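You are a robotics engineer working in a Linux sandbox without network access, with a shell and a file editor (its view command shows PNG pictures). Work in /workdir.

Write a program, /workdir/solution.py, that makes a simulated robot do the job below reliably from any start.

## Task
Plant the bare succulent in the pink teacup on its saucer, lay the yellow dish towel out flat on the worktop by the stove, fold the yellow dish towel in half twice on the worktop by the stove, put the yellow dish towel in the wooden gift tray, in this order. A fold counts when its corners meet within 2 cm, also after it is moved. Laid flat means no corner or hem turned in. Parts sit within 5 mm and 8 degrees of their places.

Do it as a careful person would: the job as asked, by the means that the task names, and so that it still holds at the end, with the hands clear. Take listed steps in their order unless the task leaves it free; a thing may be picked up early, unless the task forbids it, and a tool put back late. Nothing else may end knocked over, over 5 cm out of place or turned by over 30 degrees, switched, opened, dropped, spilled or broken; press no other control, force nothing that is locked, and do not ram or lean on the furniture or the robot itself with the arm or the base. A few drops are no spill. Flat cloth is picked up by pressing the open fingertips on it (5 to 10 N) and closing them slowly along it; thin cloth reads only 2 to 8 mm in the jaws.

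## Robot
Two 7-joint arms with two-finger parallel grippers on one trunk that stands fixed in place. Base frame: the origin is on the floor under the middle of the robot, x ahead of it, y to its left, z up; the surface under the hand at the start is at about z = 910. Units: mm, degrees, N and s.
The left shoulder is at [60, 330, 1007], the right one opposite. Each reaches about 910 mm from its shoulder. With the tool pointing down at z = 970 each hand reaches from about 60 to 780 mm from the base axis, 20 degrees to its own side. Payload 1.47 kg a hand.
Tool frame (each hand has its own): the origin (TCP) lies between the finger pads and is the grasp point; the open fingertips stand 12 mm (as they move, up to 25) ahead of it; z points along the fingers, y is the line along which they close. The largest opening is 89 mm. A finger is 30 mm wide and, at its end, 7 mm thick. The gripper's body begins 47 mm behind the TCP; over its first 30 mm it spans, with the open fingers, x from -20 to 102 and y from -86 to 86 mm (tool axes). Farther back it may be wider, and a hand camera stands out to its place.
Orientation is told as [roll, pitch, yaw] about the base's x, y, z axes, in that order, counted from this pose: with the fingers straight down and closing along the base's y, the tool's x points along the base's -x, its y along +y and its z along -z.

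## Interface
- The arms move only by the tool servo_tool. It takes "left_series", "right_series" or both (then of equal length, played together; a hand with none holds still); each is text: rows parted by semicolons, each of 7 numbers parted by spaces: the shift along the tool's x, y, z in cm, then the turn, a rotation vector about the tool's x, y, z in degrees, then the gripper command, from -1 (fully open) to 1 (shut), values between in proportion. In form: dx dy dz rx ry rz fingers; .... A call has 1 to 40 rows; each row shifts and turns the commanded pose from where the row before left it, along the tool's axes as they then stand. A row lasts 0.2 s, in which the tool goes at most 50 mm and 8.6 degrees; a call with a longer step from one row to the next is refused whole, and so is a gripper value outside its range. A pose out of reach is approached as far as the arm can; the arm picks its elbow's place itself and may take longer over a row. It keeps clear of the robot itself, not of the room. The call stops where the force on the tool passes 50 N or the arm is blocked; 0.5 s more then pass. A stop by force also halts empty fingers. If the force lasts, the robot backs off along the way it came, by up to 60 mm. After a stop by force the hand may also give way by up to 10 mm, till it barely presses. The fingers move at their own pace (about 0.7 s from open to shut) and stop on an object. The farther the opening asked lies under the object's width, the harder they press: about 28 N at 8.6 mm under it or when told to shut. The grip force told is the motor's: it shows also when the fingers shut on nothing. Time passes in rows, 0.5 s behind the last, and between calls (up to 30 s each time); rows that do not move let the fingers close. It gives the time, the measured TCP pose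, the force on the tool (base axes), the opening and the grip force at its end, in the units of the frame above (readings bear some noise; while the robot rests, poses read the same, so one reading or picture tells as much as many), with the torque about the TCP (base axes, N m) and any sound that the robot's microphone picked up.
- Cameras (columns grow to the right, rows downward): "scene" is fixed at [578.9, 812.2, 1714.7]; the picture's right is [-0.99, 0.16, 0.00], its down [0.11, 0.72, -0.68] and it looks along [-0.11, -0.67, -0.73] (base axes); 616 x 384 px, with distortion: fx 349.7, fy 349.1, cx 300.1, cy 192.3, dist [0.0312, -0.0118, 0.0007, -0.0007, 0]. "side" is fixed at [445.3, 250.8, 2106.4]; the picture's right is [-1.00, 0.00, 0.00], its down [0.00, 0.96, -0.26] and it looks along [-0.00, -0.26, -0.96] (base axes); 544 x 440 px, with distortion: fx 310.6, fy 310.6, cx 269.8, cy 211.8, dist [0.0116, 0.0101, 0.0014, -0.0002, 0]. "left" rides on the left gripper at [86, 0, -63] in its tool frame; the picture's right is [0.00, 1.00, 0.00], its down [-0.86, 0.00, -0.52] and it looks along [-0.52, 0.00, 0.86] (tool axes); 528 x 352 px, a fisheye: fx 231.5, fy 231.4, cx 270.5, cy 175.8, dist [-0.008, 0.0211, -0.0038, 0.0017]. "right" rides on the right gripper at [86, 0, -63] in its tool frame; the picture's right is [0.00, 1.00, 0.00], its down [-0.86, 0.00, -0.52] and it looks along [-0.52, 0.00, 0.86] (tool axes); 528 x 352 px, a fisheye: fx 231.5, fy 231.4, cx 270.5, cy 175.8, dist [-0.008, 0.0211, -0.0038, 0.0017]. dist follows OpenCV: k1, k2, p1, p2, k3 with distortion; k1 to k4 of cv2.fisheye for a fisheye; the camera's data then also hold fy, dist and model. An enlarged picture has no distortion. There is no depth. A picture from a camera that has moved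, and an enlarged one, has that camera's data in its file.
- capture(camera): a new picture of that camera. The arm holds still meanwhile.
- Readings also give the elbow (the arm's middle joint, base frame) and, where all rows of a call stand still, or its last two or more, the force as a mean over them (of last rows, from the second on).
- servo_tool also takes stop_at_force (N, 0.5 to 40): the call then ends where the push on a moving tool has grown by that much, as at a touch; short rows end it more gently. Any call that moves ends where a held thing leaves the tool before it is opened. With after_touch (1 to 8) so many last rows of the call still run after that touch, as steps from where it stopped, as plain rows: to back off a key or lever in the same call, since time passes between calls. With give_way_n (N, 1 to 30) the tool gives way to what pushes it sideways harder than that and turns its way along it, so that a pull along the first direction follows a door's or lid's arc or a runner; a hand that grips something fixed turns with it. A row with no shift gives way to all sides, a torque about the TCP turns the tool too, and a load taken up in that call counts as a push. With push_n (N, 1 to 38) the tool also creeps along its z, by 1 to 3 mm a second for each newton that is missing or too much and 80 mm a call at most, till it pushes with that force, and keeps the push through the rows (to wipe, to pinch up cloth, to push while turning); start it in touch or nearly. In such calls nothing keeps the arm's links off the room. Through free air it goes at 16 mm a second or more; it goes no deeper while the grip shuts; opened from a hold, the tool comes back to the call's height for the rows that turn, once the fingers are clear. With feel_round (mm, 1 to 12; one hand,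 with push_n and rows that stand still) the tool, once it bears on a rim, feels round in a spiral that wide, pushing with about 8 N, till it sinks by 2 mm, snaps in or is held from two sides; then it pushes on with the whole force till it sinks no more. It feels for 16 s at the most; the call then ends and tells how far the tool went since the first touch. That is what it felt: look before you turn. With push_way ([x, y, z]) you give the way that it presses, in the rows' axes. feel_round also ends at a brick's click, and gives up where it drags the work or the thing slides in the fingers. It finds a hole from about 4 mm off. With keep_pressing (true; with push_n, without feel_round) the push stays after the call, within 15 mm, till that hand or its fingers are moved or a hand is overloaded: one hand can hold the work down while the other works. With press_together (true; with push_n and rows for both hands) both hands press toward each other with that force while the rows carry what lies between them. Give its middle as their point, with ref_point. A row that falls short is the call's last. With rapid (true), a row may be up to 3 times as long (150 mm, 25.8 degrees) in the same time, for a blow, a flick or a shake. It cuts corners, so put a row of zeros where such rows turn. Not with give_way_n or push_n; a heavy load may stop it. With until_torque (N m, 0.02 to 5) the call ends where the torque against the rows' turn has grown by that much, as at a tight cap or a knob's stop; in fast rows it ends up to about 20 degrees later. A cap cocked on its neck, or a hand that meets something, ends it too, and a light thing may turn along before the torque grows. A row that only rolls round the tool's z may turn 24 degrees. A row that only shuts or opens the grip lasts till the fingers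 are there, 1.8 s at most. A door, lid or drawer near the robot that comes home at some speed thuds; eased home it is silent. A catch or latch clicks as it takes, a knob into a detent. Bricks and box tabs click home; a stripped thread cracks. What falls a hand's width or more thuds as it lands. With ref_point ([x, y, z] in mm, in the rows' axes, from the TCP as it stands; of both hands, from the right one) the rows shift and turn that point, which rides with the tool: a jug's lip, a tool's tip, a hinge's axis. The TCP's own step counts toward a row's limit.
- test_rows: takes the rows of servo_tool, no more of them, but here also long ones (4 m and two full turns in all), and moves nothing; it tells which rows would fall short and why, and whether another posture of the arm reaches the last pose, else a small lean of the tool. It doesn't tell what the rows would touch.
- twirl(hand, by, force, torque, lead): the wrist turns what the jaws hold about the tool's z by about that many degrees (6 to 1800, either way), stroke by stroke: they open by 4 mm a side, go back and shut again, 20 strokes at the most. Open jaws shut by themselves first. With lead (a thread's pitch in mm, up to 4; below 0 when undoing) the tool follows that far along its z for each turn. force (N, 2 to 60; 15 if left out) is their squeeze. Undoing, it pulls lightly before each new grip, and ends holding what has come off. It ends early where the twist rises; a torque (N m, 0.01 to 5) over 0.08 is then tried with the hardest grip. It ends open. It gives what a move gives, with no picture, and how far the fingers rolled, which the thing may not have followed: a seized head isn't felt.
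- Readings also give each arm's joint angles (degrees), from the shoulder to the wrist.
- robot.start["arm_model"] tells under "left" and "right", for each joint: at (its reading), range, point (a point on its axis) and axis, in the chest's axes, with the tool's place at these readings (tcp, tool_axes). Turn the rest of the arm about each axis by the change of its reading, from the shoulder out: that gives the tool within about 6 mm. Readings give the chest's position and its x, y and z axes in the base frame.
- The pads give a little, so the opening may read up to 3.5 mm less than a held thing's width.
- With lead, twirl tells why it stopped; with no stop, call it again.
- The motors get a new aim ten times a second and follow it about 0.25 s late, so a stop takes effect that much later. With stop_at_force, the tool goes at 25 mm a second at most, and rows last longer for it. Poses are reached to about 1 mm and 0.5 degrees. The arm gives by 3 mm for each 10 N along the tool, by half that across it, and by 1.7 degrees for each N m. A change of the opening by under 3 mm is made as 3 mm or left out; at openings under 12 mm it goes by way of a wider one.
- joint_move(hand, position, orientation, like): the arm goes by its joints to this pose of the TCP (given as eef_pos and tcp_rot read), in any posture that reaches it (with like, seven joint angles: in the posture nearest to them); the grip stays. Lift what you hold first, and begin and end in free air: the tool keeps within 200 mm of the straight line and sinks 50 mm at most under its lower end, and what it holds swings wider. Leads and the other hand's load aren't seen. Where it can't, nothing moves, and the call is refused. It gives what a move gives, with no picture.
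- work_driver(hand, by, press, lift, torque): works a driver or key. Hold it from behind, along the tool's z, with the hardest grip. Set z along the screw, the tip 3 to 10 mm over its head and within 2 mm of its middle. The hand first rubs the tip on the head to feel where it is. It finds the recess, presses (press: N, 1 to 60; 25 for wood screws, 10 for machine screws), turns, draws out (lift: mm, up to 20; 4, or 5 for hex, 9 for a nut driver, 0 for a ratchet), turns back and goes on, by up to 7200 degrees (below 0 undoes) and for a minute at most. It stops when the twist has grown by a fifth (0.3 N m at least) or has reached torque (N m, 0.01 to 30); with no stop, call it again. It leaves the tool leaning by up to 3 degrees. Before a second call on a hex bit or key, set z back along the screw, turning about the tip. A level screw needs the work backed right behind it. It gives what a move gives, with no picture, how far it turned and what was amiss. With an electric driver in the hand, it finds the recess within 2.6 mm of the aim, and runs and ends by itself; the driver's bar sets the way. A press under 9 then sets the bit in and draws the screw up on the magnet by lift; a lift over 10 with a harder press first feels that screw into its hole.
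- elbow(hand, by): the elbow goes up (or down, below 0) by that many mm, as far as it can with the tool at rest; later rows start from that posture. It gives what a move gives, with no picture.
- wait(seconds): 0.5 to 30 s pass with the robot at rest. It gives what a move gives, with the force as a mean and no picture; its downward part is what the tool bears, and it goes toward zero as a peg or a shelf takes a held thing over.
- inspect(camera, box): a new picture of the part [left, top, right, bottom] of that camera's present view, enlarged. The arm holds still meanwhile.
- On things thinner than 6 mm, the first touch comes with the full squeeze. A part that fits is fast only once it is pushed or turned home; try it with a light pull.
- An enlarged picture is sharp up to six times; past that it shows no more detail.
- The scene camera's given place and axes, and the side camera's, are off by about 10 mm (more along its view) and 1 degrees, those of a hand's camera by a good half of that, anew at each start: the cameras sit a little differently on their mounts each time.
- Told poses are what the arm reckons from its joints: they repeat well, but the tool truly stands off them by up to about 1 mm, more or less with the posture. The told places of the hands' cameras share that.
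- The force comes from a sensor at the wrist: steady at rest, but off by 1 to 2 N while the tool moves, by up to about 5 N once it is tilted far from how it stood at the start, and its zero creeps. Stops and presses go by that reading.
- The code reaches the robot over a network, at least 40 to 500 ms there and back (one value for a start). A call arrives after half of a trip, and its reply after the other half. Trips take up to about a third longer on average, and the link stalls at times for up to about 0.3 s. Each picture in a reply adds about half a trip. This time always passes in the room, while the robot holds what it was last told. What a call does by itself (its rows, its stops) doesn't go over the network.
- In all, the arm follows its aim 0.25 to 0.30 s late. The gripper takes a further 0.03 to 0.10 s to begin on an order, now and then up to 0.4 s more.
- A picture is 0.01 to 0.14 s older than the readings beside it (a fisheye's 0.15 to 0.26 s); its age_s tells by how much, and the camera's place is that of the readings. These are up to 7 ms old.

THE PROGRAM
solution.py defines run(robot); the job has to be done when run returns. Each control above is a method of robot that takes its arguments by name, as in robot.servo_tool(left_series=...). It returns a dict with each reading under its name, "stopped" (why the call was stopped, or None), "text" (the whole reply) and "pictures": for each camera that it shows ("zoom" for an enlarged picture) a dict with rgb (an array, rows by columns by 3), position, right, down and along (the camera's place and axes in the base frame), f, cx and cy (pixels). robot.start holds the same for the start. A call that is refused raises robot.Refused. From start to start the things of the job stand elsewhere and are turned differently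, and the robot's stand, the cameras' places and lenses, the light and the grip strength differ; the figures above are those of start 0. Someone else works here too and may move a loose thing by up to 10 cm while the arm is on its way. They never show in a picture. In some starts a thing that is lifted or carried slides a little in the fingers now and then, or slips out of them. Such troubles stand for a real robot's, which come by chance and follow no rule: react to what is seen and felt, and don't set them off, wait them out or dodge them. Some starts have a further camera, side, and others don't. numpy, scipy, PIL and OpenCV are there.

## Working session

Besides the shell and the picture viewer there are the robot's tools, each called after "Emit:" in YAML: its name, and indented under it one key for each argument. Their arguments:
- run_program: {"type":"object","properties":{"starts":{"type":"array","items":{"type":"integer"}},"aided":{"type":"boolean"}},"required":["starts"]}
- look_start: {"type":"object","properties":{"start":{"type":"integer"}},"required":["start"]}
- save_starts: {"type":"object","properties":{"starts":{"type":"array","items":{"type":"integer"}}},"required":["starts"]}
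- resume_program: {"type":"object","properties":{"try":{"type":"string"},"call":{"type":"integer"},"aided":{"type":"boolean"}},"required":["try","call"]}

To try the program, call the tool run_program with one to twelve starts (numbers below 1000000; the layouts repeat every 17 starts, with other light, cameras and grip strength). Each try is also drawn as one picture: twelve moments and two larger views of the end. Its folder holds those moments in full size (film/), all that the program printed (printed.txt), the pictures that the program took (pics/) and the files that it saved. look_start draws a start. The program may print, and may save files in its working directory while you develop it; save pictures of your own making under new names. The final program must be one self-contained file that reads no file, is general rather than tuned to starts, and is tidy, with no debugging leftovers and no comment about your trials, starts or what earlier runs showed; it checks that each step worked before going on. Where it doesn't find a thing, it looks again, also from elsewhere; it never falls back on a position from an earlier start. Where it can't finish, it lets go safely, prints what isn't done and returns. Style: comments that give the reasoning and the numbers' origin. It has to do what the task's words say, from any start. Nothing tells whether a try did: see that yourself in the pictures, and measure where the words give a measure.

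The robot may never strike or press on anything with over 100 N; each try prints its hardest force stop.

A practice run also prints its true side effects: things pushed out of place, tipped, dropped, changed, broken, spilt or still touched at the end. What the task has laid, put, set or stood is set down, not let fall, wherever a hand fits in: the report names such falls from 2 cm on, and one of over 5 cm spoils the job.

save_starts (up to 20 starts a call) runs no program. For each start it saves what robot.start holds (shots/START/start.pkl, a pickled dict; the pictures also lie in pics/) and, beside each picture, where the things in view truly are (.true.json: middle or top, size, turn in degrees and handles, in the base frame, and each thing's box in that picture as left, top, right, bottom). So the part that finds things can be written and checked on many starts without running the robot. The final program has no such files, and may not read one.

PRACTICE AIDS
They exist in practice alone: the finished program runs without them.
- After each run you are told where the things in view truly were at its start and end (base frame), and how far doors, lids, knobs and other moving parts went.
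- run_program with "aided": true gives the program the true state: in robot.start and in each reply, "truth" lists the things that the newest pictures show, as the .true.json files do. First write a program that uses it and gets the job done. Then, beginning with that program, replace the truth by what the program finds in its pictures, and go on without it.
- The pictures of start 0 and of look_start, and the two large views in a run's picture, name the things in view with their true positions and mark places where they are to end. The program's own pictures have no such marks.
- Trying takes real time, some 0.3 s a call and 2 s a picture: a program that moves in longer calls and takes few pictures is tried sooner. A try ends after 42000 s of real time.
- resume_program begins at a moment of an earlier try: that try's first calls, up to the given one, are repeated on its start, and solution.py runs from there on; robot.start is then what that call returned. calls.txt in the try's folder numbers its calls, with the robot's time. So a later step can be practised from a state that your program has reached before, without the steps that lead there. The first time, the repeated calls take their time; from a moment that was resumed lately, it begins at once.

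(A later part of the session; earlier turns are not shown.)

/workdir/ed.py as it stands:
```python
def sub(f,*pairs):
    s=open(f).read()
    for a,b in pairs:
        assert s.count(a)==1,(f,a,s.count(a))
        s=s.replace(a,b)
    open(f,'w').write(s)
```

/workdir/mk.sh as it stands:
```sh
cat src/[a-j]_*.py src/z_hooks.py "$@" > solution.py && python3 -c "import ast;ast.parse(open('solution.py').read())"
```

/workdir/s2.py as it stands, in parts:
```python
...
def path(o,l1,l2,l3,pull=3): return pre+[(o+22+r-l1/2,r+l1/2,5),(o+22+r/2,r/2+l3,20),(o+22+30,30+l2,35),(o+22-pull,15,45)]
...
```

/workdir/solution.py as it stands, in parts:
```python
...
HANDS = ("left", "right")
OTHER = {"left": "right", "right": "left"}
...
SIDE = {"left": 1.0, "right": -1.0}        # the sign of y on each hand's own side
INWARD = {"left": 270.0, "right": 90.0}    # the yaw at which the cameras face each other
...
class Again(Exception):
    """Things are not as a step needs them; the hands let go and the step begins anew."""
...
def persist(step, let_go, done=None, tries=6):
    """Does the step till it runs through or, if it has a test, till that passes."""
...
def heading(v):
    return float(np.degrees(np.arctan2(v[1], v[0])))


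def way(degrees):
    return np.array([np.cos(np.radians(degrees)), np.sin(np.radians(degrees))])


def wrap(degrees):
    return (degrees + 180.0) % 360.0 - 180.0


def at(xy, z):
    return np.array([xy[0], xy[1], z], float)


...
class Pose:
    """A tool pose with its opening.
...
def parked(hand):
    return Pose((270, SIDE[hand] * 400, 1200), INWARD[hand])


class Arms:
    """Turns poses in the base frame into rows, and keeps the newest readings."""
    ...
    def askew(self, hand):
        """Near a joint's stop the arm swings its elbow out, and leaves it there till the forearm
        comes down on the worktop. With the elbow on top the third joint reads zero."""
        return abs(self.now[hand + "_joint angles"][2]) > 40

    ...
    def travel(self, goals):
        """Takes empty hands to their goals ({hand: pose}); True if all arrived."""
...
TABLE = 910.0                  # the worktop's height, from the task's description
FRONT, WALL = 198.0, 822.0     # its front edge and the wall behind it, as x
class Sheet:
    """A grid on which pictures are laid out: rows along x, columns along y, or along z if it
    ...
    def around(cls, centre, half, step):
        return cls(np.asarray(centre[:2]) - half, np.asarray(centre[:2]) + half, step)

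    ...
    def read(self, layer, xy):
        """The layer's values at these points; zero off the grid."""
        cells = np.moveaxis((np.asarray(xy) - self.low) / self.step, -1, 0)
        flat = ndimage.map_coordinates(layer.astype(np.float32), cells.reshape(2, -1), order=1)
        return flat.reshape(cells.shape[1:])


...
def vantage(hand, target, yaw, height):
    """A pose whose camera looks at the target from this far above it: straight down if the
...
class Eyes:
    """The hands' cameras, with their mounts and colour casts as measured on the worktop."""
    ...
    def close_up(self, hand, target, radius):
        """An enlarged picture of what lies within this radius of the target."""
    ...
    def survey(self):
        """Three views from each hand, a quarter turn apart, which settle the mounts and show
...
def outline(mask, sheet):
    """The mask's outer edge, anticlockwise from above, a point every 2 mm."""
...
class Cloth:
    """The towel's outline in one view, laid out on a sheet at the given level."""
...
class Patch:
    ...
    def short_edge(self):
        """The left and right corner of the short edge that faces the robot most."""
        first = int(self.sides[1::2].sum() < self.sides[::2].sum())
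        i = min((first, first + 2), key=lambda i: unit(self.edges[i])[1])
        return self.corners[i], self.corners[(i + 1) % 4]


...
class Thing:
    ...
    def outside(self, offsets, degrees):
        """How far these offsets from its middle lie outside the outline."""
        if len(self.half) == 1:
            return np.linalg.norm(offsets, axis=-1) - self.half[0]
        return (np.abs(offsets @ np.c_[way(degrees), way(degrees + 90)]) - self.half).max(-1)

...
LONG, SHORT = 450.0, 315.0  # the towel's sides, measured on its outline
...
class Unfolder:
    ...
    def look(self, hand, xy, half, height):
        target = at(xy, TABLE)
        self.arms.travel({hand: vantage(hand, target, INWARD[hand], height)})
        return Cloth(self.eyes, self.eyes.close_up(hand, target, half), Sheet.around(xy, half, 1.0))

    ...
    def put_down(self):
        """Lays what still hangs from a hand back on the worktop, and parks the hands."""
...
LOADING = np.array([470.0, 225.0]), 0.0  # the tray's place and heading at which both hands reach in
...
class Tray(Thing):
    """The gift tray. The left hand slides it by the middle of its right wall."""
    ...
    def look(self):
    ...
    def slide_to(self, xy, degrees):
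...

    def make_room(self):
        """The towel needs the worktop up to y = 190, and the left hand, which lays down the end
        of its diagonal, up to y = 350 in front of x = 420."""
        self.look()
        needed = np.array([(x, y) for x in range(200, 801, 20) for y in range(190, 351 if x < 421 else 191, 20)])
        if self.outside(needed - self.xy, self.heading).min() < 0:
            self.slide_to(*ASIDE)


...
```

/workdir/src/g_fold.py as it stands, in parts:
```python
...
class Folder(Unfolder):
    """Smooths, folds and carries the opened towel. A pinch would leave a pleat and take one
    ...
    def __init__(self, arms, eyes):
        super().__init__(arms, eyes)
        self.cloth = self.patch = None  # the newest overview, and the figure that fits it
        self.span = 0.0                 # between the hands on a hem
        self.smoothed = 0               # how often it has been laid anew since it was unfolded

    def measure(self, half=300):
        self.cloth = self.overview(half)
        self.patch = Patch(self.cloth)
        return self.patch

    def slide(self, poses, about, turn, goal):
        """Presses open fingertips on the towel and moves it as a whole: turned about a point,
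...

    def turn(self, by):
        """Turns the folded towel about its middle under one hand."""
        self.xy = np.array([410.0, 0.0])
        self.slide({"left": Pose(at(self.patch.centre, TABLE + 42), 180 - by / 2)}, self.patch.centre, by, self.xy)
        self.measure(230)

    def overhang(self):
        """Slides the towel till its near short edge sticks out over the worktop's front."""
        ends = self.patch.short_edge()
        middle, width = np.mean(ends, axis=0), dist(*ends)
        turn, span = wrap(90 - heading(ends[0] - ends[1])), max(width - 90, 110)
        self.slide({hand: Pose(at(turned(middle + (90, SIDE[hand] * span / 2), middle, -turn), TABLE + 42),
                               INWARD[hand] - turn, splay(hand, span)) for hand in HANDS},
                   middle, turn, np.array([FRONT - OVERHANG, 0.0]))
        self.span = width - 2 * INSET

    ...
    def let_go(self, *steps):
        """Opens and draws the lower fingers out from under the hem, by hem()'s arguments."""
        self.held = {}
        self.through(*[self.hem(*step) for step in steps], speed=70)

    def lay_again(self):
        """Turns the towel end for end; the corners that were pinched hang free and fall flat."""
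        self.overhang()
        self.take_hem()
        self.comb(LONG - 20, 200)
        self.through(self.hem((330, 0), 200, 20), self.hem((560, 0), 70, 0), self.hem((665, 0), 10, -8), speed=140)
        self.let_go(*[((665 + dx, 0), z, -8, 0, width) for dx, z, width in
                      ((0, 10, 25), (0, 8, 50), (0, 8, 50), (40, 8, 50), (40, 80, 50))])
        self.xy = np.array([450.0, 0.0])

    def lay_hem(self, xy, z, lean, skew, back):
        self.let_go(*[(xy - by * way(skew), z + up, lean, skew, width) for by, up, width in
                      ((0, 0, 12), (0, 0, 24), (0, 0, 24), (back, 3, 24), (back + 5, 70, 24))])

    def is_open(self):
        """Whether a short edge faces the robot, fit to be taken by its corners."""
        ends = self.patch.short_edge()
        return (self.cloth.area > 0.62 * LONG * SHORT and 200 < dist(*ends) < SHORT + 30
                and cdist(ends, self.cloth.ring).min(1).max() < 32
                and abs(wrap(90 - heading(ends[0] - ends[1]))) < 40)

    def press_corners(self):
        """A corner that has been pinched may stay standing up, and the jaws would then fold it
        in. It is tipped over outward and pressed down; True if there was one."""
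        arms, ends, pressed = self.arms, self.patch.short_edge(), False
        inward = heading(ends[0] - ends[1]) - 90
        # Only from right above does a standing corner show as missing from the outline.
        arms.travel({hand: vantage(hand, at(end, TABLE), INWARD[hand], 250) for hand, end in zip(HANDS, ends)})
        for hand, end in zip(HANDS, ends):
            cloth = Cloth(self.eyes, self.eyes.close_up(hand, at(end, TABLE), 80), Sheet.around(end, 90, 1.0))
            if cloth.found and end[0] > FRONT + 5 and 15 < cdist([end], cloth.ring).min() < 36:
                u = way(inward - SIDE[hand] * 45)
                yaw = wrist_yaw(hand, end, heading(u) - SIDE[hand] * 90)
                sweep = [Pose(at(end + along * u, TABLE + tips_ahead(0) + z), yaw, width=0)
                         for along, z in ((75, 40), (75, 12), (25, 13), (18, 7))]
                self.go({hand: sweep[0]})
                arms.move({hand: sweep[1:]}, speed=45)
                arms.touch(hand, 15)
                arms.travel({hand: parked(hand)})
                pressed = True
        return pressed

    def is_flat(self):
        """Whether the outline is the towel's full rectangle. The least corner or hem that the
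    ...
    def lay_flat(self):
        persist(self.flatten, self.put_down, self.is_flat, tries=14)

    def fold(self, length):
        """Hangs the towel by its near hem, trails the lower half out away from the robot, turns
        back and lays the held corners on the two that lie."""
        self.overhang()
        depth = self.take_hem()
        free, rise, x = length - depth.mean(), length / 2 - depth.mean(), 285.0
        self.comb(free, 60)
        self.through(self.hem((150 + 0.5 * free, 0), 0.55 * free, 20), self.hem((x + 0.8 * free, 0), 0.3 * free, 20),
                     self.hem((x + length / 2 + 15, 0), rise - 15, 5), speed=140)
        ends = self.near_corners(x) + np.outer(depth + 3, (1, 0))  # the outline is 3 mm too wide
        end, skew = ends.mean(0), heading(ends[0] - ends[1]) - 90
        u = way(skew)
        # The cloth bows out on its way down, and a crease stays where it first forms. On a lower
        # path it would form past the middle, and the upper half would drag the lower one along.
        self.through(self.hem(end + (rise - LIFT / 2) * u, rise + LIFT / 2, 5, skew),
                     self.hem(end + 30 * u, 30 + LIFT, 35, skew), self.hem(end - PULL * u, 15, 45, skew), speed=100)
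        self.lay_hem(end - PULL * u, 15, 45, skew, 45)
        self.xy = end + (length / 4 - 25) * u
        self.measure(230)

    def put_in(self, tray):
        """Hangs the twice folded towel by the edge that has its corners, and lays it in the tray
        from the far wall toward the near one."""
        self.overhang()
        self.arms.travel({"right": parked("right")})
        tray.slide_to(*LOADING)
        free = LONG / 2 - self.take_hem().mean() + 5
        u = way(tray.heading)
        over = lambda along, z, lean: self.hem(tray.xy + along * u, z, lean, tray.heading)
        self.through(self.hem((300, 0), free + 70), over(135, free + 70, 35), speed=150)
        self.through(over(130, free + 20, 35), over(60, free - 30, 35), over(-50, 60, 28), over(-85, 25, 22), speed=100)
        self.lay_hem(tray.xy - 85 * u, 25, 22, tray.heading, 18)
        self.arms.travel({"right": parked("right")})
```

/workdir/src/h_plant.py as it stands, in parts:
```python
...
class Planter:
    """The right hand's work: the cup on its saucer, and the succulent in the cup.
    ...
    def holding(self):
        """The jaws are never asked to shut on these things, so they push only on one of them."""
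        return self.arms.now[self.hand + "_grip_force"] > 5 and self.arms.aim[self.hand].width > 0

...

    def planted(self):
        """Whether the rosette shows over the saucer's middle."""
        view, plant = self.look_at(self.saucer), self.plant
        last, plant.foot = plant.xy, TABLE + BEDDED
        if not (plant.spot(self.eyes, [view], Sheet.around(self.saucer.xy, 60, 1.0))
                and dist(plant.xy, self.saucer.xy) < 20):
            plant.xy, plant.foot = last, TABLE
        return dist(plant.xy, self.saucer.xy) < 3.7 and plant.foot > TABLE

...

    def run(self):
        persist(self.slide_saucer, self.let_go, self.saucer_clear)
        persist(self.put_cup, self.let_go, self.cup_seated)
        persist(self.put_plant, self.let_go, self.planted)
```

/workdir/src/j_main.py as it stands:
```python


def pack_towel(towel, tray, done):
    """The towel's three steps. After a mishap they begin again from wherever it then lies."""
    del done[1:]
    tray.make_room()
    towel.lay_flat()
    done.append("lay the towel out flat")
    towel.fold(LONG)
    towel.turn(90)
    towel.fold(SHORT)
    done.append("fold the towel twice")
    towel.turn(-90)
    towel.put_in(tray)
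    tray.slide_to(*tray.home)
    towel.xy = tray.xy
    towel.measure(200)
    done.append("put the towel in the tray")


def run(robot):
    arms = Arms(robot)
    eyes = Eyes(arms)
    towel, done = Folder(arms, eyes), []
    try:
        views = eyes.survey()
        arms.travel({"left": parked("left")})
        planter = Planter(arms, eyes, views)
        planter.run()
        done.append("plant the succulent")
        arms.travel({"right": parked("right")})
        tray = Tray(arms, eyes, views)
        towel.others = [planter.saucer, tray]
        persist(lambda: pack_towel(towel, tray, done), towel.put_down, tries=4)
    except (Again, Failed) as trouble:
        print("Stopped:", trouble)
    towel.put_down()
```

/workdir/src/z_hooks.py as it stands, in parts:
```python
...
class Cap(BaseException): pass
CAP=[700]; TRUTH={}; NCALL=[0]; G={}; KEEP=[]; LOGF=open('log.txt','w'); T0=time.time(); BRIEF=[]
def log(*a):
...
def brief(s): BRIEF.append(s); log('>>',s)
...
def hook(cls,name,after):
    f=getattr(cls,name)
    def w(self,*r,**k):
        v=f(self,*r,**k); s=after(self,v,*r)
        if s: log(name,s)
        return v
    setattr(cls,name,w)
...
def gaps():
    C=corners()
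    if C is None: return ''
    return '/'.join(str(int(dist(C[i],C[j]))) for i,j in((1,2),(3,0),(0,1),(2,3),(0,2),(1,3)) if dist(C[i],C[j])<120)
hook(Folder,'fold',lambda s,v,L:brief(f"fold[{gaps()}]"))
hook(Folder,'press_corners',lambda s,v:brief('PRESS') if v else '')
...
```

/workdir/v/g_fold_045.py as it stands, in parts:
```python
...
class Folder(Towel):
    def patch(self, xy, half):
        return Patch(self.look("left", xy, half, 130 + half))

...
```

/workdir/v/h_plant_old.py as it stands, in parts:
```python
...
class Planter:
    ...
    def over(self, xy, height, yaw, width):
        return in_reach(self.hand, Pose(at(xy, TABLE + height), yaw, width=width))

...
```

View /workdir/start0/pics/000_side.png

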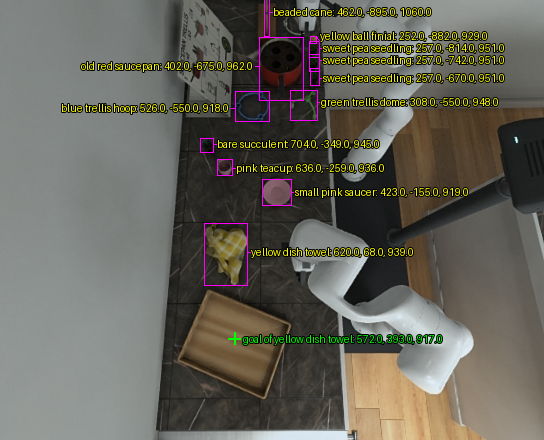

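```bash
cd /workdir; cat > /tmp/e.py <<'EOF'
import sys; sys.path.insert(0,'/workdir')
from ed import sub
sub('src/g_fold.py',
('''        self.smoothed = 0               # how often it has been laid anew since it was unfolded
''','''        self.smoothed = 0               # how often it has been laid anew since it was unfolded
        self.folds = 0                  # how many neat folds it was last seen to have
'''),
('''    def turn(self, by):
        """Turns the folded towel about its middle under one hand."""
        self.xy = np.array([410.0, 0.0])
        self.slide({"left": Pose(at(self.patch.centre, TABLE + 42), 180 - by / 2)}, self.patch.centre, by, self.xy)
        self.measure(230)
''','''    def askew(self):
        """The turn that would bring the nearer short edge square to the worktop's front."""
        return wrap(90 - heading(np.subtract(*self.patch.short_edge())))

    def turn(self, by):
        """Turns the folded towel about its middle under one hand, unless a short edge faces
        the robot already."""
        if abs(self.askew()) > 45:
            self.xy = np.array([410.0, 0.0])
            self.slide({"left": Pose(at(self.patch.centre, TABLE + 42), 180 - by / 2)}, self.patch.centre, by, self.xy)
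            self.measure(230)
'''),
('''        turn, span = wrap(90 - heading(ends[0] - ends[1])), max(width - 90, 110)
''','''        turn, span = self.askew(), max(width - 90, 110)
'''),
('''                and cdist(ends, self.cloth.ring).min(1).max() < 32
                and abs(wrap(90 - heading(ends[0] - ends[1]))) < 40)
''','''                and cdist(ends, self.cloth.ring).min(1).max() < 32 and abs(self.askew()) < 40)
'''),
('''        arms, ends, pressed = self.arms, self.patch.short_edge(), False
        inward = heading(ends[0] - ends[1]) - 90
        # Only from right above does a standing corner show as missing from the outline.
        arms.travel({hand: vantage(hand, at(end, TABLE), INWARD[hand], 250) for hand, end in zip(HANDS, ends)})
        for hand, end in zip(HANDS, ends):
            cloth = Cloth(self.eyes, self.eyes.close_up(hand, at(end, TABLE), 80), Sheet.around(end, 90, 1.0))
            if cloth.found and end[0] > FRONT + 5 and 15 < cdist([end], cloth.ring).min() < 36:
                u = way(inward - SIDE[hand] * 45)
''','''        arms, pressed = self.arms, False
        for hand, end in zip(HANDS, self.patch.short_edge()):
            # Only from right above does a standing corner show as missing from the outline.
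            arms.travel({OTHER[hand]: parked(OTHER[hand])})
            cloth = self.look(hand, end, 90, 250)
            if cloth.found and end[0] > FRONT + 5 and 15 < cdist([end], cloth.ring).min() < 36:
                u = way(-self.askew() - SIDE[hand] * 45)
'''),
('''                arms.travel({hand: parked(hand)})
                pressed = True
        return pressed
''','''                pressed = True
        arms.travel({"right": parked("right")})
        return pressed
'''),
('''    def fold(self, length):
        """Hangs the towel by its near hem, trails the lower half out away from the robot, turns
        back and lays the held corners on the two that lie."""
        self.overhang()
''','''    def has_folds(self, folds):
        """Whether the outline is that of so many neat folds. Each layer adds about 3 mm to it.
        Corners that miss by 20 mm along the last fold's way add 10 more, and sideways 20."""
        halved, whole = (LONG / 2, SHORT) if folds == 1 else (SHORT / 2, LONG / 2)
        excess = np.sort(self.patch.sides) - (halved, halved, whole, whole) - 3 * 2 ** folds
        return self.patch.flaw < 15 and excess.min() > -20 and (excess < (9, 9, 17, 17)).all()

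    def fold(self):
        """Hangs the towel by its near hem, trails the lower half out away from the robot, turns
        back and lays the held corners on the two that lie."""
        length = SHORT if self.folds else LONG
        self.turn(90)
        self.overhang()
'''),
('''        self.xy = end + (length / 4 - 25) * u
        self.measure(230)
''','''        self.xy = end + (length / 4 - 25) * u
        self.measure(230)
        if not self.has_folds(self.folds + 1):
            raise Again("the fold's corners do not meet")
        self.folds += 1
'''),
('''        self.overhang()
        self.arms.travel({"right": parked("right")})
        tray.slide_to(*LOADING)
''','''        self.turn(-90)
        self.overhang()
        self.arms.travel({"right": parked("right")})
        tray.slide_to(*LOADING)
'''),
('''over(-50, 60, 28), over(-85, 25, 22), speed=100)
        self.lay_hem(tray.xy - 85 * u, 25, 22, tray.heading, 18)
        self.arms.travel({"right": parked("right")})
''','''over(-45, 60, 28), over(-79, 25, 22), speed=100)
        self.lay_hem(tray.xy - 79 * u, 25, 22, tray.heading, 18)
        self.xy = tray.xy
        self.measure(230)
        # The tray's walls are 7 mm thick.
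        if tray.outside(self.patch.corners - tray.xy, tray.heading).max() > -5:
            raise Again("the towel is not wholly in the tray")
        if not self.has_folds(2):
            raise Again("the folds have come apart")
'''))
sub('src/h_plant.py',
('''    def planted(self):
        """Whether the rosette shows over the saucer's middle."""''','''    def planted(self, within=3.7):
        """Whether the rosette shows over the saucer's middle; the view is good to about 1 mm."""'''),
('''< 3.7 and plant.foot''','''< within and plant.foot'''),
('''    def run(self):
        persist(self.slide_saucer, self.let_go, self.saucer_clear)
        persist(self.put_cup''','''    def make_room(self):
        persist(self.slide_saucer, self.let_go, self.saucer_clear)

    def run(self):
        persist(self.put_cup'''))
open('src/j_main.py','w').write('''

STEPS = ("plant the succulent in the teacup on its saucer", "lay the towel out flat",
         "fold the towel in half twice", "put the towel in the gift tray",
         "slide the gift tray back to its place")


class Job:
    """The steps in their order, with a note of those that have been seen to hold."""

    def __init__(self, robot):
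        self.arms = Arms(robot)
        self.eyes = Eyes(self.arms)
        self.towel = Folder(self.arms, self.eyes)
        self.planter = self.tray = None
        self.done = dict.fromkeys(STEPS, False)

    def plant(self):
        views = self.eyes.survey()
        self.arms.travel({"left": parked("left")})
        self.planter = Planter(self.arms, self.eyes, views)
        self.planter.make_room()
        self.planter.run()
        self.done[STEPS[0]] = True
        self.arms.travel({"right": parked("right")})
        self.tray = Tray(self.arms, self.eyes, views)
        self.towel.others = [self.planter.saucer, self.tray]

    def pack(self):
        """The towel's steps. After a mishap they go on from the folds that it still has."""
        towel = self.towel
        self.tray.make_room()
        if towel.folds:
            towel.measure()
        if not (towel.folds and towel.has_folds(towel.folds)):
            towel.folds, self.done[STEPS[2]] = 0, False
            towel.lay_flat()
            self.done[STEPS[1]] = True
        while towel.folds < 2:
            towel.fold()
        self.done[STEPS[2]] = True
        towel.put_in(self.tray)
        self.done[STEPS[3]] = True

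    def tray_back(self):
        self.tray.slide_to(*self.tray.home)
        self.done[STEPS[4]] = True

    def check_plant(self):
        """Someone may have touched it meanwhile. Within the task's 5 mm and the view's error it
        is left alone."""
        self.arms.travel({"left": parked("left")})
        if not self.planter.planted(6.0):
            self.done[STEPS[0]] = False
            self.planter.run()
            self.done[STEPS[0]] = True


def run(robot):
    job = Job(robot)

    def attempt(step):
        """Does a step, and lets go if it cannot be finished."""
        try:
            return step() or True
        except (Again, Failed, robot.Refused) as trouble:
            print("Stopped:", trouble)
            with suppress(robot.Refused):
                if job.planter and job.planter.holding():
                    job.planter.let_go()
                job.towel.put_down()
            return False

    if attempt(job.plant):
        attempt(lambda: persist(job.pack, job.towel.put_down, tries=6))
        attempt(job.tray_back)
        attempt(job.check_plant)
        attempt(job.towel.put_down)
    missing = [step for step in STEPS if not job.done[step]]
    print("Not done: " + "; ".join(missing) if missing else "The job is done.")
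''')
sub('src/z_hooks.py',
('''hook(Folder,'fold',lambda s,v,L:brief(f"fold[{gaps()}]"))''','''hook(Folder,'has_folds',lambda s,v,n:brief(f"f{n}{'ok' if v else 'BAD'}({np.sort(s.patch.sides)[1]:.0f},{s.patch.sides.max():.0f},{s.patch.flaw:.0f})[{gaps()}]"))'''),
('CAP=[700]','CAP=[860]'))
EOF
python3 /tmp/e.py && sh mk.sh && cat > /tmp/u.py <<'EOF'
import ast,sys,builtins
src=open('/workdir/solution.py').read()
t=ast.parse(src)
import symtable
st=symtable.symtable(src,'s','exec')
g={s.get_name() for s in st.get_symbols() if s.is_assigned() or s.is_imported() or s.is_namespace()}
def walk(tb):
    for s in tb.get_symbols():
        if s.is_global() and s.is_referenced() and s.get_name() not in g and not hasattr(builtins,s.get_name()): print('undefined',s.get_name(),tb.get_name())
    for c in tb.get_children(): walk(c)
walk(st)
EOF
python3 /tmp/u.py; nproc
```

```text
2
```

```bash
cd /workdir; sed -i 's/self\.askew()/self.slant()/g; s/def askew(self):/def slant(self):/' src/g_fold.py && cat > /tmp/e.py <<'EOF'
import sys; sys.path.insert(0,'/workdir')
from ed import sub
sub('src/g_fold.py',
('''        u = way(tray.heading)
        over =''','''        self.folds = 0  # once it is over the tray, it can only be picked up as a heap
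        u = way(tray.heading)
        over ='''))
EOF
python3 /tmp/e.py && sh mk.sh && python3 /tmp/u.py; grep -n "slant\|askew" src/[a-j]*.py
```

```text
src/a_motion.py:224:    def askew(self, hand):
src/a_motion.py:247:            if short or any(map(self.askew, goals)):
src/a_motion.py:251:                    if (short or self.askew(hand)) and self.place(hand)[2] > CRUISE - 20:
src/g_fold.py:55:    def slant(self):
src/g_fold.py:62:        if abs(self.slant()) > 45:
src/g_fold.py:71:        turn, span = self.slant(), max(width - 90, 110)
src/g_fold.py:162:                and cdist(ends, self.cloth.ring).min(1).max() < 32 and abs(self.slant()) < 40)
src/g_fold.py:173:                u = way(-self.slant() - SIDE[hand] * 45)
src/h_plant.py:64:        it has been, and its place is then noted anew. So slanting a view is good to 12 mm only."""
```

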